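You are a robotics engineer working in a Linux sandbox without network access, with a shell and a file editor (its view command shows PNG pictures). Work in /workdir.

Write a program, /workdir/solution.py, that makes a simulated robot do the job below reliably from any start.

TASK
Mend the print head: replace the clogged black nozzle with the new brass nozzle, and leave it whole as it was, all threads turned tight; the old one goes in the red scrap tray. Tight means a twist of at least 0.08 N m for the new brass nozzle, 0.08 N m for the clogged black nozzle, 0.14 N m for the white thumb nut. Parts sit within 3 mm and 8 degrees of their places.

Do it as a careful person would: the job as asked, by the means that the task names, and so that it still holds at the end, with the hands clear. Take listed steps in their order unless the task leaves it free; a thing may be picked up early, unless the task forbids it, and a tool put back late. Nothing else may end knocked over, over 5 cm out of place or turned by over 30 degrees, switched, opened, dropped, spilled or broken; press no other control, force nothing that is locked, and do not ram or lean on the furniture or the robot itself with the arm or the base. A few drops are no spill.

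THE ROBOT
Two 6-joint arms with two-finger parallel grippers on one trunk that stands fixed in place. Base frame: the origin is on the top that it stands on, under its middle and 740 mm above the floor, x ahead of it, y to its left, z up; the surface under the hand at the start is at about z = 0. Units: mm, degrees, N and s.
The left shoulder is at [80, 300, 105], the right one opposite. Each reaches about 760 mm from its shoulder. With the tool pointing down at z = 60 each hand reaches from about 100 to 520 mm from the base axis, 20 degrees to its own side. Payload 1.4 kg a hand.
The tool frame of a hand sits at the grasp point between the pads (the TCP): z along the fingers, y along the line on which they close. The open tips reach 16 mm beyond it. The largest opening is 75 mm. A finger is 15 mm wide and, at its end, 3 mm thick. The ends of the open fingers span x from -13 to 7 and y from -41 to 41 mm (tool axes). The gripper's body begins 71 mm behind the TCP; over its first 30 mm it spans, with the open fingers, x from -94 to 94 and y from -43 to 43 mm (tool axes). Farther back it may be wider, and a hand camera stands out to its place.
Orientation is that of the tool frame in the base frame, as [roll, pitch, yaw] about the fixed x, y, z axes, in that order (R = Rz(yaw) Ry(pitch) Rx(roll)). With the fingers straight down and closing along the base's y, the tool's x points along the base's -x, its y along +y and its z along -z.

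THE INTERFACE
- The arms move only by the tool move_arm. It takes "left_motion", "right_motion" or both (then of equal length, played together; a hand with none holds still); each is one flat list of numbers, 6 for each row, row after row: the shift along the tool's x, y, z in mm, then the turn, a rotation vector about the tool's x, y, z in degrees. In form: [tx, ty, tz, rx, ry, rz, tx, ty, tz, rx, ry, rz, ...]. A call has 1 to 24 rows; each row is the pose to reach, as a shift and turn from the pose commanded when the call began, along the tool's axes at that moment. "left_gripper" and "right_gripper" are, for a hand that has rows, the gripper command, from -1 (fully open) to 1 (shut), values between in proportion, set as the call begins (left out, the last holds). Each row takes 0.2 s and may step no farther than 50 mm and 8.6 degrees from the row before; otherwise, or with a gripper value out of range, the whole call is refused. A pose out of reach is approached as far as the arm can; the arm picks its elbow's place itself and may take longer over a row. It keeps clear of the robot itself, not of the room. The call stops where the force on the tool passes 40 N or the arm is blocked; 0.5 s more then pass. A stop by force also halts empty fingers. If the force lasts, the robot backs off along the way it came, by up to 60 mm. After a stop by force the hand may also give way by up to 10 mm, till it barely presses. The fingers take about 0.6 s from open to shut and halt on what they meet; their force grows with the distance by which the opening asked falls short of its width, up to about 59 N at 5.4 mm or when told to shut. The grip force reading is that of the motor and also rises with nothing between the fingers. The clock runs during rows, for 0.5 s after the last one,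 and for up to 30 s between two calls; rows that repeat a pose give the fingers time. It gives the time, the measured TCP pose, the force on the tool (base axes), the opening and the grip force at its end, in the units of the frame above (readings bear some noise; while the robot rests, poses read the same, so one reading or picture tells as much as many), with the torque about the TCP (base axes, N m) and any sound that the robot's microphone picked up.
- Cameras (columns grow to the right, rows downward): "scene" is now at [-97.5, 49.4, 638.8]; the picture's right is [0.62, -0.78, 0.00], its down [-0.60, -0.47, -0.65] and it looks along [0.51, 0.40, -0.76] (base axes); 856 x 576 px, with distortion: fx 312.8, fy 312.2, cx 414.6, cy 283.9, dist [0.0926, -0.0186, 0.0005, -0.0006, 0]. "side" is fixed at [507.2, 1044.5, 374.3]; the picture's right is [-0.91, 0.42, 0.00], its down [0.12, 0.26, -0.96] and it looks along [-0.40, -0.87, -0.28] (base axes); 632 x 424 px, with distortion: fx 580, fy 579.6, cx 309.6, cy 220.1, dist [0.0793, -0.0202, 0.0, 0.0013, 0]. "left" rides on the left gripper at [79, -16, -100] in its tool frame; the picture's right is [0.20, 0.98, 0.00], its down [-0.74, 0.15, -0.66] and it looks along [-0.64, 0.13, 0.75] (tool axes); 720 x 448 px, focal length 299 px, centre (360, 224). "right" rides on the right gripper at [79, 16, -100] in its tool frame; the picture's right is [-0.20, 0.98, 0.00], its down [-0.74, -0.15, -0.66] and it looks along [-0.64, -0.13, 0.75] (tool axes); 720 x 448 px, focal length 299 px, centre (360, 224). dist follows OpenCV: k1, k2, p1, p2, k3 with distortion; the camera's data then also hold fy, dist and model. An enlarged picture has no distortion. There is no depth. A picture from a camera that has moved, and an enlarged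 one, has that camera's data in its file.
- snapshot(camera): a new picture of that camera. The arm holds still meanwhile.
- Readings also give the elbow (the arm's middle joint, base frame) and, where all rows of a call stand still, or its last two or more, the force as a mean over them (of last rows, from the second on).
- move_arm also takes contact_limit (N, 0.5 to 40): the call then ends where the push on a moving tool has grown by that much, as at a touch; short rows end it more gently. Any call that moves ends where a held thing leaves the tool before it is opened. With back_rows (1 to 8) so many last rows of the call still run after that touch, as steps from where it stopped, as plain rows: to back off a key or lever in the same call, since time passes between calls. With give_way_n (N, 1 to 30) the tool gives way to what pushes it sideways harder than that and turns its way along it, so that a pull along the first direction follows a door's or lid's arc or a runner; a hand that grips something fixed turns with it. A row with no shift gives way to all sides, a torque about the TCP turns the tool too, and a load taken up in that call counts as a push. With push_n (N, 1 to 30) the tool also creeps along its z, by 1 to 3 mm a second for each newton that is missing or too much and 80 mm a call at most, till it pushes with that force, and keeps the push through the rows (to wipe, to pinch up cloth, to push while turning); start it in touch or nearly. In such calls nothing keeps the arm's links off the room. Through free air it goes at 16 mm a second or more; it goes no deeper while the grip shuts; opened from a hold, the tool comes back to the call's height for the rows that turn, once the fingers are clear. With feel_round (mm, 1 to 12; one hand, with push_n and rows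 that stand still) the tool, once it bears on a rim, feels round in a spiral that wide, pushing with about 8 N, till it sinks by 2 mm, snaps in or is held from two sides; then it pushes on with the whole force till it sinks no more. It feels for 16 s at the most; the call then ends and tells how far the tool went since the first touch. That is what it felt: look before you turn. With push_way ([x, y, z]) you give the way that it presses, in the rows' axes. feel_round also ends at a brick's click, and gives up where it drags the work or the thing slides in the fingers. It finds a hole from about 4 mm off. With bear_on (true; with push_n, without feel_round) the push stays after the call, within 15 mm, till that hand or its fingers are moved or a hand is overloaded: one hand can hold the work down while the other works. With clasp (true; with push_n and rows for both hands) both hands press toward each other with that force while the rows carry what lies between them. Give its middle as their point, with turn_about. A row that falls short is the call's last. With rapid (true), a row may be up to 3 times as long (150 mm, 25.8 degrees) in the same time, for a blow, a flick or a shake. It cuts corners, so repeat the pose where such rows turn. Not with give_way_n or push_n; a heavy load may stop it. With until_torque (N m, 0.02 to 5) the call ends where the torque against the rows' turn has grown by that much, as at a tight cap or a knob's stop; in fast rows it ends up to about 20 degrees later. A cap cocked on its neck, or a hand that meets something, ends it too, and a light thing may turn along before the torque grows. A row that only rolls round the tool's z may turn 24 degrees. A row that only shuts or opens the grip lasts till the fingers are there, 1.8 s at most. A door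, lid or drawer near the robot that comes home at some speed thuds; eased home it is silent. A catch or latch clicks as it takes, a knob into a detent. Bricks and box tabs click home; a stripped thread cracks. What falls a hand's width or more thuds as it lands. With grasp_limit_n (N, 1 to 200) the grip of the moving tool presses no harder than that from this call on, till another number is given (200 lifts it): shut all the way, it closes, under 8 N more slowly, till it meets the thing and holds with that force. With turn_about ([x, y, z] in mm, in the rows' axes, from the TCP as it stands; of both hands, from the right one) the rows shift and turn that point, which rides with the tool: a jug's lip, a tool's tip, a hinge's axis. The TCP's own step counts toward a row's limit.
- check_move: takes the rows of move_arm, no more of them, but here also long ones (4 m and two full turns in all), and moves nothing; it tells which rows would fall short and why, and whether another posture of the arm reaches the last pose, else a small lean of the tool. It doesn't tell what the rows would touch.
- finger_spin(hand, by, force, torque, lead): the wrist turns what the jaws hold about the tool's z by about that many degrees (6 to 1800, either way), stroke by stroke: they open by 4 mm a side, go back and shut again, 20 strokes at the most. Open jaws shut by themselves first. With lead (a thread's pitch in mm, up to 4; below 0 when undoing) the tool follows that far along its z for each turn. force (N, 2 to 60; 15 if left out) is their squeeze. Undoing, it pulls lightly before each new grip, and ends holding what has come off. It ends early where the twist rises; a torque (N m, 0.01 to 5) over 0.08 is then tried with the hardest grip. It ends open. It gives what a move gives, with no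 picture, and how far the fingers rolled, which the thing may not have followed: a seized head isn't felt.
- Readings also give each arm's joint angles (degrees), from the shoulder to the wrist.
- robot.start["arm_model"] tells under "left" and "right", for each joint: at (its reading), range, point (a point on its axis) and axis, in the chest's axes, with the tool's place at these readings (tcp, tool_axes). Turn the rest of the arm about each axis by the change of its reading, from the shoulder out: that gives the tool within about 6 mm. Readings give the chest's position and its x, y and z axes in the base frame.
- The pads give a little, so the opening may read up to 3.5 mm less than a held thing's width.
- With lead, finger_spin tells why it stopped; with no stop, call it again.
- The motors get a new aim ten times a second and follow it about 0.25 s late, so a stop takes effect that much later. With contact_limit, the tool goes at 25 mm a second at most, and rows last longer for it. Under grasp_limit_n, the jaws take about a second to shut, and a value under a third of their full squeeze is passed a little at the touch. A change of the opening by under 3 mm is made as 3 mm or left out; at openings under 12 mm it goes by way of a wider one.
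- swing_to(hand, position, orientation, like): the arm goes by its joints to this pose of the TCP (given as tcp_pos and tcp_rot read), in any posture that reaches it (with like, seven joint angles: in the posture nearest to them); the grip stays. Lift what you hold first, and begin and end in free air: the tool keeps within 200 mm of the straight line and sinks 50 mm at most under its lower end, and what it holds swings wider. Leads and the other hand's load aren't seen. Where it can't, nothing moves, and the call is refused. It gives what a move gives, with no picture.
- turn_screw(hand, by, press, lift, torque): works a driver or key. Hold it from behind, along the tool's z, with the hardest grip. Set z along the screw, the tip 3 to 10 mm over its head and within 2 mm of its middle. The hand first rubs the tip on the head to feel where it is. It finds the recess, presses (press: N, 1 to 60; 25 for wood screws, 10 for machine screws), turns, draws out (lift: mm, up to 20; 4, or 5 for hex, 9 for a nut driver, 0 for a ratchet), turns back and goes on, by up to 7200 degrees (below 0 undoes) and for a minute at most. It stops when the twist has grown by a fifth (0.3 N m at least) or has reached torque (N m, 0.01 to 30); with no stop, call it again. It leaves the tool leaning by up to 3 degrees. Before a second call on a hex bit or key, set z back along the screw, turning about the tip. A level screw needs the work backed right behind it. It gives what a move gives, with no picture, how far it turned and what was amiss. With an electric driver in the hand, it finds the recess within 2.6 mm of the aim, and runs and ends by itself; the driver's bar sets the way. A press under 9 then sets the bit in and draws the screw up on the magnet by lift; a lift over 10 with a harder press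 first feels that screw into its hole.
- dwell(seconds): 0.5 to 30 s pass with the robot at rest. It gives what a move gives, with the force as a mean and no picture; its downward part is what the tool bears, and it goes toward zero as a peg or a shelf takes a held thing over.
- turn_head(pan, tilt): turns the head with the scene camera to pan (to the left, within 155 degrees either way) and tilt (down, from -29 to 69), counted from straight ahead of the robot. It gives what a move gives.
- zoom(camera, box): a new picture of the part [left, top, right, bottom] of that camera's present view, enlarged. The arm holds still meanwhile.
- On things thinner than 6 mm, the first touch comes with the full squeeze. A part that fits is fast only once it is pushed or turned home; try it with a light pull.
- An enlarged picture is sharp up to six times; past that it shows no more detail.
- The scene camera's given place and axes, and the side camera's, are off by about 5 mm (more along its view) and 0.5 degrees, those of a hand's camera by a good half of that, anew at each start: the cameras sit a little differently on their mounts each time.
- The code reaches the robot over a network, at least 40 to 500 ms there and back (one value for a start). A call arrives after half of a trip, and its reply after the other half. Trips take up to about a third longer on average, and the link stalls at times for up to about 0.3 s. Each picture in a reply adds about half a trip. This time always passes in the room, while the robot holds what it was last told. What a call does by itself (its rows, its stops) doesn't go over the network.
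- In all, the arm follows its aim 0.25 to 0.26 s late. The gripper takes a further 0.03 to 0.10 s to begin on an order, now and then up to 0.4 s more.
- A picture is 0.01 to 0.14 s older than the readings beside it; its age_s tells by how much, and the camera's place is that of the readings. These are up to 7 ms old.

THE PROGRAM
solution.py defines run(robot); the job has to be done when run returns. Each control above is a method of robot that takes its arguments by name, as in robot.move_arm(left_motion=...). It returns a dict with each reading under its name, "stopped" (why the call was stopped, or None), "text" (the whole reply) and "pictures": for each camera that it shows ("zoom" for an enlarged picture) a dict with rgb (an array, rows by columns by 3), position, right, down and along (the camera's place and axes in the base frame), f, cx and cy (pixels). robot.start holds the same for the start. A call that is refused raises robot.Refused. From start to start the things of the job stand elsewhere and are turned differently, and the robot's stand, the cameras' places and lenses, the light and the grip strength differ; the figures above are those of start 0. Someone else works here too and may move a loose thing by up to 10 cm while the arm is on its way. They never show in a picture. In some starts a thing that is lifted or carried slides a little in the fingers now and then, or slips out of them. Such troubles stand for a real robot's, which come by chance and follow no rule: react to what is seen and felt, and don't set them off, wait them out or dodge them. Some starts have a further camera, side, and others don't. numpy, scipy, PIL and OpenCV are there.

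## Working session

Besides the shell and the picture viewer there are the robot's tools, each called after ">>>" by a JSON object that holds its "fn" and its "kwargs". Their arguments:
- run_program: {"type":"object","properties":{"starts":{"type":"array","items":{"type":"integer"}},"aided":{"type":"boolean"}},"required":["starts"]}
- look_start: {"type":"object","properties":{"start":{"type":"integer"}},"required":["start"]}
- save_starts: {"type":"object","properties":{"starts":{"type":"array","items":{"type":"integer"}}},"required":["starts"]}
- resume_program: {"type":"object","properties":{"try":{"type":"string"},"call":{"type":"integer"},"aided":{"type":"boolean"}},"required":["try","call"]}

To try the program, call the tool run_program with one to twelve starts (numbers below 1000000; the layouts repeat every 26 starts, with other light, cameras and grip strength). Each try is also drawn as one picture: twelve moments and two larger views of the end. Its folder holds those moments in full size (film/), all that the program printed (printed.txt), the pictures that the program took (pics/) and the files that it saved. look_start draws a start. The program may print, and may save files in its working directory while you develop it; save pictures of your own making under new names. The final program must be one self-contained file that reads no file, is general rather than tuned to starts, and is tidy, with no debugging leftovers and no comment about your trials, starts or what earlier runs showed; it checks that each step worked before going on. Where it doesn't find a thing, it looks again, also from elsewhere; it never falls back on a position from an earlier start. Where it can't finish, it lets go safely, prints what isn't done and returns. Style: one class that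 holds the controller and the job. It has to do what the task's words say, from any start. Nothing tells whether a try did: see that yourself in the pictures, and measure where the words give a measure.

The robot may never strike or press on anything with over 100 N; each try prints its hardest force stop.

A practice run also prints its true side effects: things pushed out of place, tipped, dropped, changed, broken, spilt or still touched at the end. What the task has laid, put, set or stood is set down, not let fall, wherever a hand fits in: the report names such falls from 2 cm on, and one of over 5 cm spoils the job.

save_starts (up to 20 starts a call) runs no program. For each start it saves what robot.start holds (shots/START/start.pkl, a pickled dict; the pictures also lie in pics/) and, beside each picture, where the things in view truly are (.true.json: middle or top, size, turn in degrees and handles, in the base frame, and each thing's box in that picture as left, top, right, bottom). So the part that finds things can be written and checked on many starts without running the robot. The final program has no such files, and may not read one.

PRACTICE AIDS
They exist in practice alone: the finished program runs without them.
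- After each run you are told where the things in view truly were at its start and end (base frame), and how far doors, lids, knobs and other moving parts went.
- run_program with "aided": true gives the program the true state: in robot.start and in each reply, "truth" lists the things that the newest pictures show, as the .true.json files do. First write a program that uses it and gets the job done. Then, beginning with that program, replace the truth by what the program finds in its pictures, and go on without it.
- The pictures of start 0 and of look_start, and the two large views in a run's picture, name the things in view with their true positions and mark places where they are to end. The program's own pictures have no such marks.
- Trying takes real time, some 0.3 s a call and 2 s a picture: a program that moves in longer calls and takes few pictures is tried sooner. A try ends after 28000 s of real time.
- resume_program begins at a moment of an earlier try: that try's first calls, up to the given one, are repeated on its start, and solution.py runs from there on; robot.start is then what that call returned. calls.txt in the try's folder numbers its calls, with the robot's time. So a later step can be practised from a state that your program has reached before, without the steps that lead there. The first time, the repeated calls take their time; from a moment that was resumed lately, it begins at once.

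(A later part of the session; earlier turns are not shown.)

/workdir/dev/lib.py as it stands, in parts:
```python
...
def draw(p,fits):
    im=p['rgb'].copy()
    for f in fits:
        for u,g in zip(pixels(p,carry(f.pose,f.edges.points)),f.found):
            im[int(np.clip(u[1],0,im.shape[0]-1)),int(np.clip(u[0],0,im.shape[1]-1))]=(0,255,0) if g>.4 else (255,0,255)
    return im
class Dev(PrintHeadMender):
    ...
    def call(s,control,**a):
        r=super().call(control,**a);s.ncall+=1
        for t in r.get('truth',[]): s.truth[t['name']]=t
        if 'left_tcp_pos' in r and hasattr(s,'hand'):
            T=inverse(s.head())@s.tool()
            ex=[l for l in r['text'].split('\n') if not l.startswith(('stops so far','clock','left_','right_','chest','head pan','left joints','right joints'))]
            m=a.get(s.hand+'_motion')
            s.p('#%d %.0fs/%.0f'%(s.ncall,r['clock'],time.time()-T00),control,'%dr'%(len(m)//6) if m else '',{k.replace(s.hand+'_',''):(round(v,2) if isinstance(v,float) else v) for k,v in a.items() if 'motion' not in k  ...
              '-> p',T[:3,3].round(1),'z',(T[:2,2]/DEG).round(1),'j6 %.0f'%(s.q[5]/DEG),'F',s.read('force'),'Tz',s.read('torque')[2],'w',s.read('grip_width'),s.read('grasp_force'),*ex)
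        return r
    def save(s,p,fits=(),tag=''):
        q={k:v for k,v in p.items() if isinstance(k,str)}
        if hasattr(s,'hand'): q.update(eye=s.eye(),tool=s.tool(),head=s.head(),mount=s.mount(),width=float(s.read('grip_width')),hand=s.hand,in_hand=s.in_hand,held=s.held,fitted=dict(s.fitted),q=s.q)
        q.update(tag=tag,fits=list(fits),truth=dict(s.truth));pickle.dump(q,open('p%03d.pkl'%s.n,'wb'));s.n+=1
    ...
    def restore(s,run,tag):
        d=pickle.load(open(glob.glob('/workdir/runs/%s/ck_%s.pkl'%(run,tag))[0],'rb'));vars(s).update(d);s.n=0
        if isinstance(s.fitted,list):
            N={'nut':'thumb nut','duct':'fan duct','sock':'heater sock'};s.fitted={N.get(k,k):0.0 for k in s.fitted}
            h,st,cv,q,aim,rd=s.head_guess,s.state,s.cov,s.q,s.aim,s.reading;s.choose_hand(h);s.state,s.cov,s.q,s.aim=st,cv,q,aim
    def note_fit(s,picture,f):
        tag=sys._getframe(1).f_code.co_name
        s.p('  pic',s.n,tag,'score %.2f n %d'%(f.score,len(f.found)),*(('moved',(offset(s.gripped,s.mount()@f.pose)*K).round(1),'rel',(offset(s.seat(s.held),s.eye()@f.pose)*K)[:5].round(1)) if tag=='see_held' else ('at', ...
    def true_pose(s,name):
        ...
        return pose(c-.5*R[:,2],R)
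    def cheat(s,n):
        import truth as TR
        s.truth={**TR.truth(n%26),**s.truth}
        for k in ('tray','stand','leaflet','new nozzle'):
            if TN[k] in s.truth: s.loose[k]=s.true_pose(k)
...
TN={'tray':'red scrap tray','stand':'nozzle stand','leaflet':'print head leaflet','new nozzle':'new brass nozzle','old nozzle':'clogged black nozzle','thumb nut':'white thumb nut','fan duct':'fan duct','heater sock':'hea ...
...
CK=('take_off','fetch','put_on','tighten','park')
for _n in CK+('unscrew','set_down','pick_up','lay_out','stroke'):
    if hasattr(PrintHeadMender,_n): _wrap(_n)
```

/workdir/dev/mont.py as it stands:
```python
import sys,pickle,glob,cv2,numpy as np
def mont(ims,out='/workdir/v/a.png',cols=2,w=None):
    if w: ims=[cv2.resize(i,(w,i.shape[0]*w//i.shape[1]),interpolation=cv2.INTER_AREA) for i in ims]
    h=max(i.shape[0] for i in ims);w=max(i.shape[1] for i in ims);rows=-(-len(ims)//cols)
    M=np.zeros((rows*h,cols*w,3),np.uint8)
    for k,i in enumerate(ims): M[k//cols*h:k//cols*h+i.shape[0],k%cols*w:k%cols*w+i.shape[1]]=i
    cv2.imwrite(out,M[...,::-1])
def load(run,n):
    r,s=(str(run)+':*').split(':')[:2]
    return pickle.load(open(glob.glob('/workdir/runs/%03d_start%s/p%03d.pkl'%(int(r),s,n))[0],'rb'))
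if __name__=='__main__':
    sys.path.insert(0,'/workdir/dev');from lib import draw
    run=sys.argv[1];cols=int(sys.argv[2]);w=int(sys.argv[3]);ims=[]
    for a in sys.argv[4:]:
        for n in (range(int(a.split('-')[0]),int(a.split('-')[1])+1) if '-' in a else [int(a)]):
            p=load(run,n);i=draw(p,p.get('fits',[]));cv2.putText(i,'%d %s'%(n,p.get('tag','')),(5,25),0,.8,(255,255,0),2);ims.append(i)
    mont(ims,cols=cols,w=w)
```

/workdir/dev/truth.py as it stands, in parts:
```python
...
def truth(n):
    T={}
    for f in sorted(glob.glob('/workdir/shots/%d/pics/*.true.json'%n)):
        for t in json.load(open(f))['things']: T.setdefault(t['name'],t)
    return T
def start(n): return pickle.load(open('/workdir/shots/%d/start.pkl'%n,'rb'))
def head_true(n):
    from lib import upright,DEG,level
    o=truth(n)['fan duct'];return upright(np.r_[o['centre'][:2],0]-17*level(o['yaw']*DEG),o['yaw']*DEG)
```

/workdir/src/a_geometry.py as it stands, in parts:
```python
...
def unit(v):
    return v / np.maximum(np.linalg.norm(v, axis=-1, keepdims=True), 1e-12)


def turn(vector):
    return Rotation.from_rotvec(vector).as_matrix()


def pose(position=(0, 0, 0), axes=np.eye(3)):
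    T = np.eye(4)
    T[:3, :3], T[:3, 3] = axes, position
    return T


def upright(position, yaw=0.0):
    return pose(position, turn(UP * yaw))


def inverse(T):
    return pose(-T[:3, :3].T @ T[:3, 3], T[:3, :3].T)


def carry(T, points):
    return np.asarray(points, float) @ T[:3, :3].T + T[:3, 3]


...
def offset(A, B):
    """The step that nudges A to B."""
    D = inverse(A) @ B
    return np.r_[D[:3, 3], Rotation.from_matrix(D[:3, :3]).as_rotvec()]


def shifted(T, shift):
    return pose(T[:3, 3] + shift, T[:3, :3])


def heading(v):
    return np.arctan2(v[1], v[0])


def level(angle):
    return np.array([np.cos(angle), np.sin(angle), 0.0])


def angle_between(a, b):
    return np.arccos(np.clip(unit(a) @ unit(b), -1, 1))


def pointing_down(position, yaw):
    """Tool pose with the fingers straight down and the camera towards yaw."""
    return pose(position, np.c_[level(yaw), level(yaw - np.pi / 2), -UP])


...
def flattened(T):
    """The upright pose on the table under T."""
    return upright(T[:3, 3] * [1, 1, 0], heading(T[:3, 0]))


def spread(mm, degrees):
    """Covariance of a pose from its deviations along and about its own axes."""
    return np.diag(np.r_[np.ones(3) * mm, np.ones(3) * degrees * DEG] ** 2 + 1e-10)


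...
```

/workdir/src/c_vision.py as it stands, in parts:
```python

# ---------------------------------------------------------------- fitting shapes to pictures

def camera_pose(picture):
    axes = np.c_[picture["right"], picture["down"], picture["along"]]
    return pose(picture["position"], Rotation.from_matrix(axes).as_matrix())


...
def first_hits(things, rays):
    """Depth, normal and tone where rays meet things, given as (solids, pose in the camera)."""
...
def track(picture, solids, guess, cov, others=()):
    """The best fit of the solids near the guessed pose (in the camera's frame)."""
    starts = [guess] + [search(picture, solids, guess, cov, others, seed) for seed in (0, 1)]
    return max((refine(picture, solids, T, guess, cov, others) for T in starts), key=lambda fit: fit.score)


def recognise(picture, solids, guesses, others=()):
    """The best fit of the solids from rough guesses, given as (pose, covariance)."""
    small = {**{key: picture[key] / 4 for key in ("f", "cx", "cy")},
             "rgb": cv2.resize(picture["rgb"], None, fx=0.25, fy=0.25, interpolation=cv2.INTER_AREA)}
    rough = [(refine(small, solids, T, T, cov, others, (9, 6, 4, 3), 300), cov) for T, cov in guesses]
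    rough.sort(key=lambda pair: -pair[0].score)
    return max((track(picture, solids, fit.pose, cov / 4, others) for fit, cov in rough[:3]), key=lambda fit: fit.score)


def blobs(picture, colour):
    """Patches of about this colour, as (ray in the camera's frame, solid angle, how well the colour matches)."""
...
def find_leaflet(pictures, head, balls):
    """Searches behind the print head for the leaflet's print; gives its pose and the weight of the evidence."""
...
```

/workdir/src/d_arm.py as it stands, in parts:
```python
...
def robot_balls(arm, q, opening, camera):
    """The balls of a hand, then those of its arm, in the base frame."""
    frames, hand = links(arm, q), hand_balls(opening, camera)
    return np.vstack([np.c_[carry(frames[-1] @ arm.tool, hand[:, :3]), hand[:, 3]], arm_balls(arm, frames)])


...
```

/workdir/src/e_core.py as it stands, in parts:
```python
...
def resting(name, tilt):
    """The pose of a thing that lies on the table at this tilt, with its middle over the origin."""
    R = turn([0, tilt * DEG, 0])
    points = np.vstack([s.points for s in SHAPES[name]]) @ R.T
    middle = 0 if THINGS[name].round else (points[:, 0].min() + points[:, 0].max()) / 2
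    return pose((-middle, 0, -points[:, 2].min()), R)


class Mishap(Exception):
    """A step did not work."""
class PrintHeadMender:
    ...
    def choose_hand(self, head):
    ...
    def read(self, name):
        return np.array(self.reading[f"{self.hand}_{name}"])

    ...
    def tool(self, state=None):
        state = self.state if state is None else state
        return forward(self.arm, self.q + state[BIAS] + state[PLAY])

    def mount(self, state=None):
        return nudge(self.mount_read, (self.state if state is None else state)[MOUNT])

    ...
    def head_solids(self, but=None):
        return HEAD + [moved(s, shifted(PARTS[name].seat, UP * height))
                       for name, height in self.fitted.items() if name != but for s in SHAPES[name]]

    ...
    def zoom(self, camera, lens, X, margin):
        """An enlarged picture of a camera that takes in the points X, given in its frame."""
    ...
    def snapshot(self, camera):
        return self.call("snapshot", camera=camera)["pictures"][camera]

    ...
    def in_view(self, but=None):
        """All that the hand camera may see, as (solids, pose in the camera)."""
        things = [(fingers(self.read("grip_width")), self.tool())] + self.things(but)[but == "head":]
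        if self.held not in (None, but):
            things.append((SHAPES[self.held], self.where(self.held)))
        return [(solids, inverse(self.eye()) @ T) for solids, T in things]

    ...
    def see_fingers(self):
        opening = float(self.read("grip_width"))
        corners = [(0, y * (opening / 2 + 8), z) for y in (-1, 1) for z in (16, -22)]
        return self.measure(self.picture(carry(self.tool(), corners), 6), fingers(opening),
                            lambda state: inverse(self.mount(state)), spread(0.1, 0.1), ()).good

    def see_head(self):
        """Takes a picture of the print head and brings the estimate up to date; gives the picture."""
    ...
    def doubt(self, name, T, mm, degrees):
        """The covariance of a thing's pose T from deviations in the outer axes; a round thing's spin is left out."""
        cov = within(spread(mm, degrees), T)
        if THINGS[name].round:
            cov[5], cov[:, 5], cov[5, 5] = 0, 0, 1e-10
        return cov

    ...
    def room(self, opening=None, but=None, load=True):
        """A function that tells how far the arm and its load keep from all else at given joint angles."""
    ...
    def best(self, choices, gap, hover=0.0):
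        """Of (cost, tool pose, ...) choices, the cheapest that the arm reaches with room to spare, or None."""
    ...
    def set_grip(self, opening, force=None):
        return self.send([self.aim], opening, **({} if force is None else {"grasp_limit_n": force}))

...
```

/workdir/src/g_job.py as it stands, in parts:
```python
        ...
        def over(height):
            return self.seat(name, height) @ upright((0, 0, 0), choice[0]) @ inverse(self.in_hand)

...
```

```bash
cd /workdir; dev/lg 026 | grep -v "^ pic" | tail -62 | cut -c1-170; cat dev/dim2.py; du -sh runs; df -h /workdir | tail -1
```

```text
#456 903s/276 1r {'rapid': True} -> p [42.4 0.2 120.8] z [-0.2 -0.1] j6 105 F [2.3 1.8 0.9] Tz 0.01 w 34.9 0.0
#458 906s/278 1r -> p [41.7 0.2 121.3] z [0 0.3] j6 105 F [1.7 -1.3 2.7] Tz 0.02 w 34.9 0.0
#459 907s/279 1r {'grasp_limit_n': 30, 'gripper': 1.0} -> p [42.1 1.1 121.2] z [0 0.5] j6 105 F [0.1 -0.7 1.1] Tz 0.06 w 21.0 25.8
#460 912s/284 18r {'rapid': True} -> p [40.6 -0.2 120.5] z [-0.9 0.2] j6 -103 F [3.6 -1 2.5] Tz 0.05 w 21.1 26.3
>> stroke thumb nut 1.83 -1.83 30.0
#461 913s/285 1r {'gripper': 0.07} -> p [40.1 0.3 120.5] z [-0.8 -0.1] j6 -105 F [0.4 -0.8 -0.1] Tz -0.03 w 35.0 0.0
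#462 917s/287 14r {'rapid': True} -> p [44.9 0.7 120 ] z [-0.1 0.1] j6 103 F [2.2 2.4 1.2] Tz -0.03 w 35.0 0.0
#464 919s/289 1r -> p [42.2 0.4 120.2] z [-0.1 0 ] j6 106 F [-3.5 -2.4 -2.7] Tz -0.02 w 35.0 0.0
#465 921s/291 1r {'grasp_limit_n': 30, 'gripper': 1.0} -> p [42.3 0.8 120 ] z [0.2 0.1] j6 105 F [-3.7 -0.3 -0.3] Tz 0.0 w 21.1 27.1
#466 925s/296 18r {'rapid': True} -> p [40.5 0.1 119.8] z [-0.5 0.3] j6 -102 F [2.5 -2.5 0.9] Tz 0.09 w 21.1 26.3
>> stroke thumb nut 1.83 -1.83 30.0
#467 927s/298 1r {'gripper': 0.07} -> p [41 0 119.7] z [-0.3 0 ] j6 -105 F [3.9 -1.7 2.6] Tz 0.07 w 35.0 0.1
#468 930s/300 14r {'rapid': True} -> p [43.3 -0.1 119.4] z [-0.1 0.1] j6 103 F [2 1.3 2.4] Tz -0.04 w 35.0 0.1
#470 933s/302 1r -> p [41 0 119.5] z [0 0.2] j6 106 F [2.5 -1 0 ] Tz 0.06 w 35.0 0.0
#471 934s/303 1r {'grasp_limit_n': 30, 'gripper': 1.0} -> p [42 0.7 119.5] z [-0.1 0.2] j6 106 F [3.9 3.1 1.4] Tz -0.06 w 21.0 26.4
#472 939s/308 18r {'rapid': True} -> p [40.8 0.5 118.9] z [-0.4 0.3] j6 -103 F [3.3 -0.2 3.5] Tz 0.09 w 21.0 26.7
>> stroke thumb nut 1.83 -1.83 30.0
#473 941s/310 1r {'gripper': 0.07} -> p [40.7 0.9 119 ] z [-0.5 0.3] j6 -104 F [0.2 -0.3 -0.5] Tz 0.04 w 35.0 0.0
#474 944s/312 14r {'rapid': True} -> p [43.1 0.7 118.7] z [0 0.1] j6 105 F [3.9 1.4 2.4] Tz -0.07 w 35.0 0.0
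#476 946s/314 1r -> p [41.4 -0.2 118.5] z [0 0] j6 106 F [-1.4 -1.7 -1.7] Tz 0.05 w 35.0 0.0
#477 948s/315 1r {'grasp_limit_n': 30, 'gripper': 1.0} -> p [41.3 0.1 118.9] z [-0.1 0 ] j6 106 F [0.3 -0.7 -0.3] Tz -0.02 w 20.9 27.0
#478 953s/320 18r {'rapid': True} -> p [40.6 0.2 118.2] z [-0.3 0.3] j6 -103 F [2.9 -0.3 2.6] Tz 0.09 w 20.9 27.0
>> stroke thumb nut 1.83 -1.83 30.0
#479 954s/321 1r {'gripper': 0.07} -> p [40.6 0.9 118.3] z [-0.4 0.2] j6 -104 F [0.2 0.1 -0.6] Tz 0.01 w 34.9 0.0
#480 958s/323 14r {'rapid': True} -> p [43.1 0.3 117.9] z [-0.2 0.2] j6 103 F [3.1 2.4 2 ] Tz -0.03 w 34.9 0.0
#482 960s/325 1r -> p [41.7 0.4 118.4] z [-0.1 0 ] j6 106 F [1.4 1.5 -1.8] Tz -0.03 w 34.9 0.0
#483 962s/326 1r {'grasp_limit_n': 30, 'gripper': 1.0} -> p [41.4 0.6 118.3] z [0.1 0 ] j6 106 F [-0.6 -1 0.3] Tz 0.04 w 20.9 26.9
#484 967s/331 18r {'rapid': True} -> p [40.7 0.1 117.6] z [-0.6 0.5] j6 -101 F [2.2 -0.9 2.9] Tz 0.05 w 20.9 27.1
>> stroke thumb nut 1.83 -1.83 30.0
#485 968s/333 1r {'gripper': 0.07} -> p [39.8 0.6 117.8] z [-0.5 0.2] j6 -104 F [0.1 -0.5 0 ] Tz 0.06 w 34.9 0.1
#486 972s/335 14r {'rapid': True} -> p [43.2 0.4 117.8] z [-0.1 0.2] j6 103 F [2.4 1.5 1.7] Tz -0.06 w 34.9 0.0
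#488 974s/337 1r -> p [40.5 0.1 118 ] z [-0.1 0.3] j6 106 F [1.9 -1.1 1.7] Tz 0.06 w 34.9 0.1
#489 976s/338 1r {'grasp_limit_n': 30, 'gripper': 1.0} -> p [41.4 0.2 117.7] z [0.1 0.1] j6 106 F [-2.3 -0.9 0.2] Tz -0.01 w 20.9 26.9
#490 980s/343 18r {'rapid': True} -> p [40.1 0 116.9] z [-0.4 0.2] j6 -103 F [1.8 -3.6 1.5] Tz 0.09 w 20.9 27.4
>> stroke thumb nut 1.83 -1.83 30.0
#491 982s/345 1r {'gripper': 0.07} -> p [41.2 -0.5 117.2] z [-0.3 0.2] j6 -104 F [2.4 -1.3 1.6] Tz 0.05 w 34.9 0.1
#492 986s/347 14r {'rapid': True} -> p [42.7 -1.1 116.8] z [-0.3 -0.1] j6 103 F [3.8 1.5 2.1] Tz -0.03 w 34.9 0.0
#494 988s/349 1r -> p [41.8 0.2 117 ] z [-0.1 0 ] j6 106 F [-0.4 0.4 1.1] Tz 0.03 w 34.9 0.0
#495 990s/350 1r {'grasp_limit_n': 30, 'gripper': 1.0} -> p [42.1 1 116.9] z [0 0.2] j6 106 F [2.8 1.1 0.7] Tz -0.07 w 21.0 25.8
#496 994s/356 18r {'rapid': True} -> p [39.9 0.2 116.1] z [-0.4 0.3] j6 -103 F [2.3 -0.9 2.5] Tz 0.01 w 21.1 25.6
>> stroke thumb nut 1.83 -1.83 30.0
#497 996s/358 1r {'gripper': 0.07} -> p [40 0.7 116.2] z [-0.5 0.3] j6 -104 F [0.2 -0.6 0.1] Tz -0.02 w 35.0 0.0
#498 1000s/360 14r {'rapid': True} -> p [42.5 0 116.4] z [-0.2 0.2] j6 103 F [3.2 0.5 2.3] Tz -0.03 w 35.0 0.0
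#500 1002s/362 1r -> p [40.9 0 116.3] z [0 0.1] j6 106 F [3.1 0.6 1.6] Tz 0.05 w 35.0 0.1
#501 1004s/363 1r {'grasp_limit_n': 30, 'gripper': 1.0} -> p [41.5 0.2 115.9] z [0 0] j6 106 F [4.7 1.3 0 ] Tz -0.01 w 21.0 27.4
#502 1008s/369 18r {'rapid': True} -> p [40.7 0.1 115.3] z [-0.5 0.5] j6 -101 F [2.1 -2.1 2.5] Tz 0.04 w 21.1 27.5
>> stroke thumb nut 1.83 -1.83 30.0
#503 1010s/371 1r {'gripper': 0.07} -> p [40.7 0.8 115.1] z [-0.3 0.4] j6 -103 F [-0.6 0.2 -0.1] Tz 0.0 w 35.0 0.1
#504 1014s/373 14r {'rapid': True} -> p [43.1 -0.8 115.5] z [-0.3 -0.1] j6 103 F [3.6 1.3 2 ] Tz 0.03 w 35.0 0.0
#506 1016s/375 1r -> p [41.3 -0.3 115.5] z [-0.2 0.1] j6 106 F [2.2 1.1 2.1] Tz -0.01 w 35.0 0.0
#507 1018s/376 1r {'grasp_limit_n': 30, 'gripper': 1.0} -> p [41.1 -0.2 115.5] z [0.1 0.1] j6 106 F [-0.1 -1 0.2] Tz -0.01 w 20.8 27.1
#508 1022s/382 18r {'rapid': True} -> p [40.6 0.3 114.7] z [-0.3 0.4] j6 -101 F [1.5 -0.7 2.5] Tz 0.11 w 20.9 27.0
>> stroke thumb nut 1.83 -1.83 30.0
#509 1024s/383 1r {'gripper': 0.07} -> p [40.5 0.8 114.6] z [-0.3 0.2] j6 -103 F [0.9 -0.2 -0.6] Tz 0.0 w 34.8 0.0
#510 1028s/385 14r {'rapid': True} -> p [42.5 -0.4 115.2] z [-0.1 -0.2] j6 104 F [3.2 0.5 1.6] Tz -0.08 w 34.8 0.0
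#512 1030s/387 1r -> p [41.1 0 115.2] z [-0.1 0.1] j6 107 F [-1.2 -0.2 -0.5] Tz 0.04 w 34.8 0.1
#513 1032s/388 1r {'grasp_limit_n': 30, 'gripper': 1.0} -> p [41.1 0 115.4] z [-0.2 0.5] j6 106 F [-2.6 -2.2 -0.5] Tz 0.05 w 20.9 27.0
#514 1036s/393 18r {'rapid': True} -> p [40 -0.3 113.9] z [-0.6 0.5] j6 -100 F [1.9 -3.6 3.8] Tz 0.29 w 21.3 29.2
#515 1038s/395 1r {'gripper': 0.09} -> p [41 0.1 114 ] z [-0.5 -0.1] j6 -103 F [2.4 0.4 2.5] Tz 0.01 w 33.9 0.0
#516 1040s/396 7r -> p [40.8 -1.1 137.8] z [-0.5 0 ] j6 -104 F [-4.5 1.1 -3.4] Tz 0.02 w 33.9 0.1
 TRUTH white thumb nut ([269.0, 299.0, 105.0], -104.0, 0, [98.0, 111.0])
CHECKPOINT done call 516
"fit dimensions: make(D)->solids in a frame; views: list of (picture, T_cam_frame, others, fixed solids in that frame, free pose?)"
from lib import *
from mont import load,mont
def dimfit(make,D,views,its=6,free=None,sig=2.0,cov=spread(1.5,.7)):
    D=dict(D);names=list(free or D);D0=dict(D)
    for it in range(its):
        A=np.eye(len(names))/sig**2;b=np.array([(D0[n]-D[n])/sig**2 for n in names]);fits=[]
        for v in views:
            p,T,others,key=v[:4];S=make(D,key);E=outline(p,S,T,others,3000)
            uv,J=edge_motion(p,E,T);reach=[14,10,6,4,3,3,3,3][it];miss,clear=nearest_edges(p,E,uv,reach)
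            G=np.zeros((len(miss),len(names)))
            for k,n in enumerate(names):
                S2=make({**D,n:D[n]+.05},key)
                for o in np.unique(E.owner):
                    d=(S2[o].points-S[o].points)/.05
                    if np.abs(d).max()<1e-9: continue
                    i=np.flatnonzero(E.owner==o);P=S[o].points;ed=S[o].edges;a,bb=ed[:,0],ed[:,1]
                    t=np.clip(((E.points[i,None]-a)*(bb-a)).sum(2)/((bb-a)**2).sum(1),0,1);j=np.linalg.norm(a+t[...,None]*(bb-a)-E.points[i,None],axis=2).argmin(1);t=t[np.arange(len(i)),j][:,None]
                    ia=np.linalg.norm(P-a[j,None],axis=2).argmin(1);ib=np.linalg.norm(P-bb[j,None],axis=2).argmin(1)
                    G[i,k]=(J[i,:3]*(d[ia]*(1-t)+d[ib]*t)).sum(1)
            sc=max(.35*reach,.8);w=E.weight*clear/(1+(miss/sc)**2)**(1 if it<2 else 2)/sc**2*min(1,200/len(miss))
            Hp=(J.T*w)@J+np.linalg.inv(cov);Hc=(J.T*w)@G;gp=(J.T*w)@miss
            A+=(G.T*w)@G-Hc.T@np.linalg.solve(Hp,Hc);b+=(G.T*w)@miss-Hc.T@np.linalg.solve(Hp,gp)
            v[4:]=[(Hp,Hc,gp)];fits.append(Bag(pose=T,edges=E,found=clear*np.exp(-.5*(miss/1.5)**2)))
        x=np.linalg.solve(A,b)
        for n,d in zip(names,x): D[n]+=d
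        for v in views: Hp,Hc,gp=v[4];v[1]=nudge(v[1],np.linalg.solve(Hp,gp-Hc@x))
    print(' '.join('%s=%.2f(%.2f)'%(n,D[n],s) for n,s in zip(names,np.sqrt(np.diag(np.linalg.inv(A))))));print('scores',np.array([f.found.mean() for f in fits]))
    return D,fits
867M	runs
/dev/vda        252G  2.4G   79G   3% /
```

```bash
cd /workdir; cat > src/f_find.py <<'EOF'

    # ------------------------------------------------------------ finding things

    def overviews(self):
        """Pictures of the table from the cameras as they stand, and then with the robot's head turned."""
        for camera in sorted(self.start["pictures"], key=lambda camera: camera != "scene"):
            yield camera, self.snapshot(camera)
        for tilt, pan in product((60, 40), (0, 45, -45, 90, -90)):
            self.call("turn_head", pan=pan, tilt=tilt)
            yield "scene", self.snapshot("scene")

    def patches(self, name, view, eye, height):
        """Rays on which a picture shows a patch like the thing at that height within reach, the likeliest first."""
        rated = []
        for ray, size, match in blobs(view, THINGS[name].colour):
            ray = eye[:3, :3] @ ray
            distance = (eye[2, 3] - height) / max(-ray[2], 1e-3)
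            if np.linalg.norm(eye[:2, 3] + distance * ray[:2] - [100, 0]) < 800:
                rated.append((abs(np.log(size * distance ** 2 / THINGS[name].area)) - 2 * min(match, 1), ray))
        return [ray for cost, ray in sorted(rated, key=lambda rating: rating[0]) if cost < 1]

    def find_head(self):
        """Finds the print head by its orange fan duct."""
        for camera, view in self.overviews():
            eye = camera_pose(view)
            for ray in self.patches("fan duct", view, eye, 95)[:5]:
                point = eye[:3, 3] + ray * (95 - eye[2, 3]) / ray[2]
                picture = self.zoom(camera, view, carry(inverse(eye), [point, point * [1, 1, 0]]), 75)
                fit = recognise(picture, self.head_solids(), [
                    (inverse(camera_pose(picture)) @ upright(point * [1, 1, 0], yaw) @ pose((-17, 0, 0)),
                     spread((10, 10, 6), (1, 1, 8))) for yaw in np.arange(0, 360, 15) * DEG])
                self.note_fit(picture, fit)
                if fit.score > 0.45:
                    head = camera_pose(picture) @ fit.pose
                    return flattened(shifted(head, ray * head[2, 3] / -ray[2]))
        raise Mishap("the print head is not found")

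    def see_leaflet(self, views):
        """Finds the leaflet in these pictures, or else in further ones."""
        balls = np.vstack([self.idle, robot_balls(self.arm, self.q, 75, self.mount()[:3, 3])])
        for _, view in self.overviews():
            views = views + [view]
            leaflet, evidence = find_leaflet(views, self.head(), balls)
            if evidence > 60:
                self.loose["leaflet"] = leaflet
                return

    def look_at(self, point, height, side=None):
        """Takes the hand to where its camera has the point in view, from the given side if it can."""
        side = heading(self.tool()[:3, 0]) if side is None else side
        choices = []
        for yaw, lean in product(np.arange(0, 360, 15) * DEG, np.array([0, 12, 24, -15]) * DEG):
            T = pointing_down(point, yaw) @ pose(axes=turn([0, -lean, 0]))
            back = unit(T[:3, :3] @ self.mount()[:3, 3]) + 0.2 * UP
            choices.append((3 * angle_between(level(yaw), level(side)) + 4 * abs(lean),
                            shifted(T, back * (height - point[2]) / back[2])))
        gap = self.room()
        choice = self.best(choices, lambda q: gap(q) - 15)
        if choice:
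            self.go(choice[1])
        return bool(choice)

    def calibrate(self):
        """Learns the errors of the arm and its camera by looking at the fingers and the print head."""
        self.set_grip(75)
        self.see_fingers()
        for side in np.array([0, 70, -70]) * DEG:
            middle = carry(self.head(), (15, 0, 70))
            self.look_at(middle, 155, heading(self.arm.points[0] - middle) + side)
            self.see_head()

    def landing(self, eye, ray, height, but):
        """The point on a ray that lies this high over the table or over a top that stands on it."""
        low = pose(eye - height * UP)
        depth, normal, _ = first_hits([(solids, inverse(low) @ T) for solids, T in self.things(but)], ray[None])
        return eye + ray * (depth[0] if normal[0, 2] > 0.9 else low[2, 3] / -ray[2])

    def hints(self, name, view, eye):
        """Rays on which a picture may show a loose thing, leaving out those that end on something tall."""
        things = [(solids, inverse(pose(eye[:3, 3])) @ T) for solids, T in self.things(name)]
        return [ray for ray in self.patches(name, view, eye, 12)
                if not 45 < eye[2, 3] + ray[2] * first_hits(things, ray[None])[0][0]]

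    def spot(self, name):
        """Searches the hand camera's view for a loose thing, however it lies; tells whether it is found."""
        eye, thing = self.eye(), THINGS[name]
        for ray in self.hints(name, self.snapshot(self.hand), eye)[:4]:
            size, guesses = np.sqrt(thing.area), []
            for tilt in thing.tilts:
                rest = resting(name, tilt)
                place = self.landing(eye[:3, 3], ray, max(rest[2, 3], 12), name) - max(rest[2, 3], 12) * UP
                for yaw in range(0, 360, 360 if thing.round and tilt % 180 == 0 else 20):
                    T = upright(place, yaw * DEG) @ rest
                    guesses.append((inverse(eye) @ T, self.doubt(name, T, (size / 6, size / 6, 2), (4, 4, 12))))
            picture = self.picture(place + 12 * UP, 22 + 0.7 * size)
            fit = recognise(picture, thing.shape, guesses, self.in_view(name))
            self.note_fit(picture, fit)
            if fit.score > 0.5:
                self.loose[name] = self.settled(name, eye @ fit.pose)
                return True
        return False

    def settled(self, name, T):
        """A pose seen by the hand camera, slid along the line of sight until the thing rests on something."""
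        eye = self.eye()[:3, 3]
        if not THINGS[name].round:
            T = upright(T[:3, 3], heading(T[:3, 0])) @ pose(axes=min(
                (resting(name, tilt)[:3, :3] for tilt in THINGS[name].tilts), key=lambda R: abs(R[2, 2] - T[2, 2])))
        height = -(np.vstack([s.points for s in SHAPES[name]]) @ T[2, :3]).min()
        return pose(self.landing(eye, unit(T[:3, 3] - eye), height, name), T[:3, :3])

    def places_to_look(self, name, last):
        """Where a thing was last, where the robot's head sees its colour, and then the table all over."""
        if last is not None:
            yield last, None
        view = self.snapshot("scene")
        for ray in self.hints(name, view, camera_pose(view))[:2]:
            yield self.landing(np.array(view["position"]), ray, 10, name), None
        sweep = [(0, -70), (180, -60), (180, 90), (0, 90), (-200, 90), (-200, -60), (-330, 20), (330, 20)]
        for side, (x, y) in product((None, 90, -90), sweep):
            point = carry(self.head(), (x, y, 10))
            yield point, side and heading(self.arm.points[0] - point) + side * DEG

    def locate(self, name):
        """Finds a loose thing, looking from elsewhere if the hand camera does not show it from here."""
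        last = self.loose.pop(name)[:3, 3] if name in self.loose else None
        if self.spot(name):
            return
        for point, side in self.places_to_look(name, last):
            if self.look_at(point, 140, side) and self.spot(name):
                return
        raise Mishap(f"the {name} is not found")

    def survey(self):
        self.choose_hand(self.find_head())
        self.see_leaflet([self.start["pictures"][hand] for hand in ("left", "right")])
        self.calibrate()
        for name in ("new nozzle", "stand", "tray"):
            self.locate(name)
EOF
python3 - <<'EOF'
p='/workdir/src/c_vision.py';s=open(p).read()
s=s.replace('''    rough.sort(key=lambda pair: -pair[0].score)
    return max((track(picture, solids, fit.pose, cov / 4, others) for fit, cov in rough[:3]), key=lambda fit: fit.score)''',
'''    rough.sort(key=lambda pair: -pair[0].score * min(1, len(pair[0].found) / 80))
    fits = [track(picture, solids, fit.pose, cov / 4, others) for fit, cov in rough[:4]]
    for fit in fits:
        fit.score *= min(1, len(fit.found) / 350)
    return max(fits, key=lambda fit: fit.score)''')
open(p,'w').write(s)
p='/workdir/dev/lib.py';s=open(p).read()
s=s.replace("if 'left_tcp_pos' in r and hasattr(s,'hand'):","if 'left_tcp_pos' in r and s.hand:").replace("if hasattr(s,'hand'): q.update","if s.hand: q.update")
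s=s.replace("""        s.p('  pic',s.n,tag,'score %.2f n %d'%(f.score,len(f.found)),*((""","""        if not s.hand: s.p('  pic',s.n,tag,'score %.2f n %d'%(f.score,len(f.found)));return s.save(picture,[f],tag)
        s.p('  pic',s.n,tag,'score %.2f n %d'%(f.score,len(f.found)),*((""")
s=s.replace("('unscrew','set_down','pick_up','lay_out','stroke')","('unscrew','set_down','pick_up','lay_out','stroke','spot','locate','recover','press_home','look_at')")
s=s.replace("""    def cheat(s,n):""","""    def compare(s,n):
        import truth as TR
        T=TR.truth(n%26);H=TR.head_true(n%26);out=['head',(offset(H,s.head())*K)[[0,1,5]].round(1)]
        for k,P in s.loose.items():
            t=T.get(TN[k])
            if t is None: out+=[k,'?'];continue
            a=carry(inverse(s.head()),P[:3,3])-carry(inverse(H),t['centre']);ax=P[:3,2] if 'nozzle' in k else P[:3,0];per=360 if 'nozzle' in k else 180
            out+=[k,a[:2+('nozzle' in k)].round().astype(int),'y%d'%(((heading(ax)-heading(s.head()[:3,0])+heading(H[:3,0]))/DEG-t['yaw']+per/2)%per-per/2)]+(['t%d'%(np.arccos(P[2,2])/DEG-t['tilt'])] if 'nozzle' in k else [])
        s.p('COMPARE',*out);return out
    def cheat(s,n):""")
open(p,'w').write(s)
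EOF
cat > solution.py <<'EOF'
import sys;sys.path.insert(0,'/workdir/dev')
from lib import *
import traceback
def run(robot):
    n=int(os.getcwd().split('start')[-1]);s=Dev(robot)
    try: s.survey()
    except Exception: s.p(traceback.format_exc())
    if s.hand: print(s.reading['clock'],*s.compare(n))
EOF
```

```text
(no output)
```

>>> {"fn": "run_program", "kwargs": {"starts": [0,2,7]}}

```text
start 0: the program ran to its end; ended at 29 s after 25 calls; force stops 0; side effects: none; picture: runs/027_start0/film.png
truly, at the start (base frame, mm): fan duct middle [146.0, 175.0, 90.0], turned -135.0 degrees; new brass nozzle middle [185.0, 87.0, 9.0], turned 135.0 degrees; heater sock middle [158.0, 187.0, 80.0], turned -135.0 degrees; white thumb nut middle [128.0, 158.0, 105.0], turned -135.0 degrees; clogged black nozzle middle [158.0, 187.0, 86.0], turned -135.0 degrees; red scrap tray inside top [322.0, 431.0, 4.0], turned -124.0 degrees; red scrap tray middle [322.0, 431.0, 14.0], turned -124.0 degrees; print head leaflet middle [356.0, 17.0, 133.0], turned -126.0 degrees; brass brush middle [52.0, -505.0, 9.0], turned -123.0 degrees
truly, at the end (base frame, mm): fan duct middle [146.0, 175.0, 90.0], turned -135.0 degrees; new brass nozzle middle [185.0, 87.0, 9.0], turned 135.0 degrees; heater sock middle [158.0, 187.0, 80.0], turned -135.0 degrees; white thumb nut middle [128.0, 158.0, 105.0], turned -135.0 degrees; clogged black nozzle middle [158.0, 187.0, 86.0], turned -135.0 degrees; red scrap tray inside top [322.0, 431.0, 4.0], turned -124.0 degrees; red scrap tray middle [322.0, 431.0, 14.0], turned -124.0 degrees; print head leaflet middle [356.0, 17.0, 133.0], turned -126.0 degrees; brass brush middle [52.0, -505.0, 9.0], turned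 -123.0 degrees; nozzle stand middle [-7.0, 114.0, 9.0], turned -159.0 degrees
28.3 head [-5.4  2.1  0.1] leaflet [-6  0] y0 new nozzle [0 3 0] y1 t0 stand ? tray [-1 -5] y0

start 2: the program ran to its end; ended at 35 s after 24 calls; force stops 0; side effects: none; picture: runs/027_start2/film.png
truly, at the start (base frame, mm): fan duct middle [320.0, -349.0, 90.0], turned -45.0 degrees; new brass nozzle middle [246.0, -391.0, 9.0], turned 38.0 degrees; heater sock middle [308.0, -337.0, 80.0], turned -45.0 degrees; white thumb nut middle [337.0, -367.0, 105.0], turned -45.0 degrees; clogged black nozzle middle [308.0, -337.0, 86.0], turned -45.0 degrees; red scrap tray inside top [122.0, -96.0, 4.0], turned -71.0 degrees; mug middle [180.0, 363.0, 48.0], turned 155.0 degrees; print head leaflet middle [484.0, -114.0, 133.0], turned -38.0 degrees; nozzle stand middle [481.0, -443.0, 9.0], turned -14.0 degrees; red scrap tray middle [122.0, -96.0, 14.0], turned -71.0 degrees
truly, at the end (base frame, mm): fan duct middle [320.0, -349.0, 90.0], turned -45.0 degrees; new brass nozzle middle [246.0, -391.0, 9.0], turned 38.0 degrees; heater sock middle [308.0, -337.0, 80.0], turned -45.0 degrees; white thumb nut middle [337.0, -367.0, 105.0], turned -45.0 degrees; clogged black nozzle middle [308.0, -337.0, 86.0], turned -45.0 degrees; red scrap tray inside top [122.0, -96.0, 4.0], turned -71.0 degrees; red scrap tray middle [122.0, -96.0, 14.0], turned -71.0 degrees; mug middle [180.0, 363.0, 48.0], turned 155.0 degrees; print head leaflet middle [484.0, -114.0, 133.0], turned -38.0 degrees
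33.9 head [ 5.4 -5.7 -0.8] leaflet [1 4] y1 new nozzle [ 0 -1  0] y0 t1 stand [ 1 -1] y0 tray [-2  2] y0

start 7: the program ran to its end; ended at 54 s after 32 calls; force stops 0; side effects: none; picture: runs/027_start7/film.png
truly, at the start (base frame, mm): fan duct middle [75.0, 105.0, 90.0], turned -135.0 degrees; new brass nozzle middle [66.0, 144.0, 17.0], turned -153.0 degrees; heater sock middle [87.0, 117.0, 80.0], turned -135.0 degrees; white thumb nut middle [57.0, 87.0, 105.0], turned -135.0 degrees; clogged black nozzle middle [87.0, 117.0, 86.0], turned -135.0 degrees; red scrap tray inside top [299.0, 262.0, 4.0], turned -117.0 degrees; red scrap tray middle [299.0, 262.0, 14.0], turned -117.0 degrees; print head leaflet middle [320.0, -15.0, 133.0], turned -126.0 degrees; mug middle [788.0, 245.0, 48.0], turned 65.0 degrees
truly, at the end (base frame, mm): fan duct middle [75.0, 105.0, 90.0], turned -135.0 degrees; new brass nozzle middle [66.0, 144.0, 17.0], turned -153.0 degrees; heater sock middle [87.0, 117.0, 80.0], turned -135.0 degrees; white thumb nut middle [57.0, 87.0, 105.0], turned -135.0 degrees; clogged black nozzle middle [87.0, 117.0, 86.0], turned -135.0 degrees; red scrap tray inside top [299.0, 262.0, 4.0], turned -117.0 degrees; red scrap tray middle [299.0, 262.0, 14.0], turned -117.0 degrees; print head leaflet middle [320.0, -15.0, 133.0], turned -126.0 degrees
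54.2 head [1.7 0.5 1.6] leaflet [-4  8] y-1 new nozzle [1 1 2] y0 t-1 stand ? tray [ 3 -4] y0
```

```bash
cd /workdir; for s in 0 2 7; do dev/lg 027_start$s | grep -E "pic|>>" | cut -c1-110 | tr '\n' ';' ; echo; done; python3 dev/mont.py 27:7 3 480 0 5-12
```

```text
 pic 0 find_head score 0.71 n 617; pic 1 see_fingers score 0.68 n 348 surprise [2.6 -3 -2.4 0.2 0 0 ];>> look_at 155.0 2.24; pic 2 see_head score 0.75 n 458 surprise [8.5 -3 1.3 -1.1 -1 0.9];>> look_at 155.0 3.45; pic 3 see_head score 0.74 n 485 surprise [-0.3 0.1 0.2 0 0 0 ];>> look_at 155.0 1.0; pic 4 see_head score 0.74 n 482 surprise [-0.5 0 0.2 0 0.1 0.1];>> locate new nozzle;>> spot new nozzle; pic 5 spot score 0.47 n 1122 at [51.8 90.1 8.4];>> look_at 140.0;>> spot new nozzle; pic 6 spot score 0.54 n 951 at [50.9 93.3 8.8];>> locate stand;>> spot stand; pic 7 spot score 0.62 n 1100 at [167.9 -62.7 1.1];>> locate tray;>> spot tray; pic 8 spot score 0.21 n 932 at [-231.2 -22.6 -0.1];>> look_at 140.0;>> spot tray; pic 9 spot score 0.61 n 831 at [-289.3 -61.3 -0.2];
 pic 0 find_head score 0.72 n 623; pic 1 see_fingers score 0.52 n 416 surprise [-6.1 -0.4 7.1 0.2 0.1 -0.4];>> look_at 155.0 2.91; pic 2 see_head score 0.70 n 548 surprise [-10 15.6 -0.2 1.6 1.7 -0.8];>> look_at 155.0 4.15; pic 3 see_head score 0.63 n 633 surprise [0 2.3 0.2 0.3 -0.3 0.2];>> look_at 155.0 1.71; pic 4 see_head score 0.69 n 658 surprise [-0.9 0.9 -0.6 0.1 0.3 -0.2];>> locate new nozzle;>> spot new nozzle; pic 5 spot score 0.51 n 1070 at [-5.4 -83.4 9 ];>> locate stand;>> spot stand;>> look_at 140.0;>> spot stand; pic 6 spot score 0.55 n 1281 at [199.4 45.5 -0.5];>> locate tray;>> spot tray;>> look_at 140.0;>> spot tray; pic 7 spot score 0.52 n 756 at [-303.7 41.4 0 ];
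 pic 0 find_head score 0.73 n 624; pic 1 see_fingers score 0.67 n 390 surprise [-0.7 0.4 0.4 0 0 0.1];>> look_at 155.0 1.67; pic 2 see_head score 0.71 n 685 surprise [16.5 10 8.3 1.4 -1.6 0.1];>> look_at 155.0 2.87; pic 3 see_head score 0.71 n 665 surprise [-1.7 -2.7 -0.1 -0.2 -0.1 0.1];>> look_at 155.0 0.43; pic 4 see_head score 0.70 n 561 surprise [0.9 -0.5 0 0 -0.1 -0.2];>> locate new nozzle;>> spot new nozzle; pic 5 spot score 0.50 n 1070 at [-5.1 -34.4 18 ];>> look_at 140.0;>> spot new nozzle; pic 6 spot score 0.55 n 840 at [-2.3 -32.9 18.3];>> locate stand;>> spot stand; pic 7 spot score 0.12 n 642 at [164.6 -127.5 -0.6];>> look_at 140.0;>> spot stand; pic 8 spot score 0.62 n 1357 at [194.3 -147.9 1.1];>> locate tray;>> spot tray;>> look_at 140.0;>> spot tray; pic 9 spot score 0.55 n 926 at [-248.2 44.5 -0.3];Traceback (most recent call last):
  File "/workdir/dev/mont.py", line 16, in <module>
    p=load(run,n);i=draw(p,p.get('fits',[]));cv2.putText(i,'%d %s'%(n,p.get('tag','')),(5,25),0,.8,(255,255,0),2);ims.append(i)
  File "/workdir/dev/mont.py", line 10, in load
    return pickle.load(open(glob.glob('/workdir/runs/%03d_start%s/p%03d.pkl'%(int(r),s,n))[0],'rb'))
                            ~~~~~~~~~~~~~~~~~~~~~~~~~~~~~~~~~~~~~~~~~~~~~~~~~~~~~~~~~~~~~~^^^
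IndexError: list index out of range
```

```bash
cd /workdir; python3 - <<'EOF'
import sys;sys.path.insert(0,'dev')
from lib import *
from mont import *
ims=[]
for r,n in [('27:7',0),('27:7',5),('27:7',6),('27:7',8),('27:7',9),('27:0',5),('27:0',7),('27:0',8),('27:0',9),('27:2',5),('27:2',6),('27:2',7)]:
    p=load(r,n);ims.append(draw(p,p['fits']))
mont(ims,cols=3,w=600)
EOF
```

```text
(no output)
```

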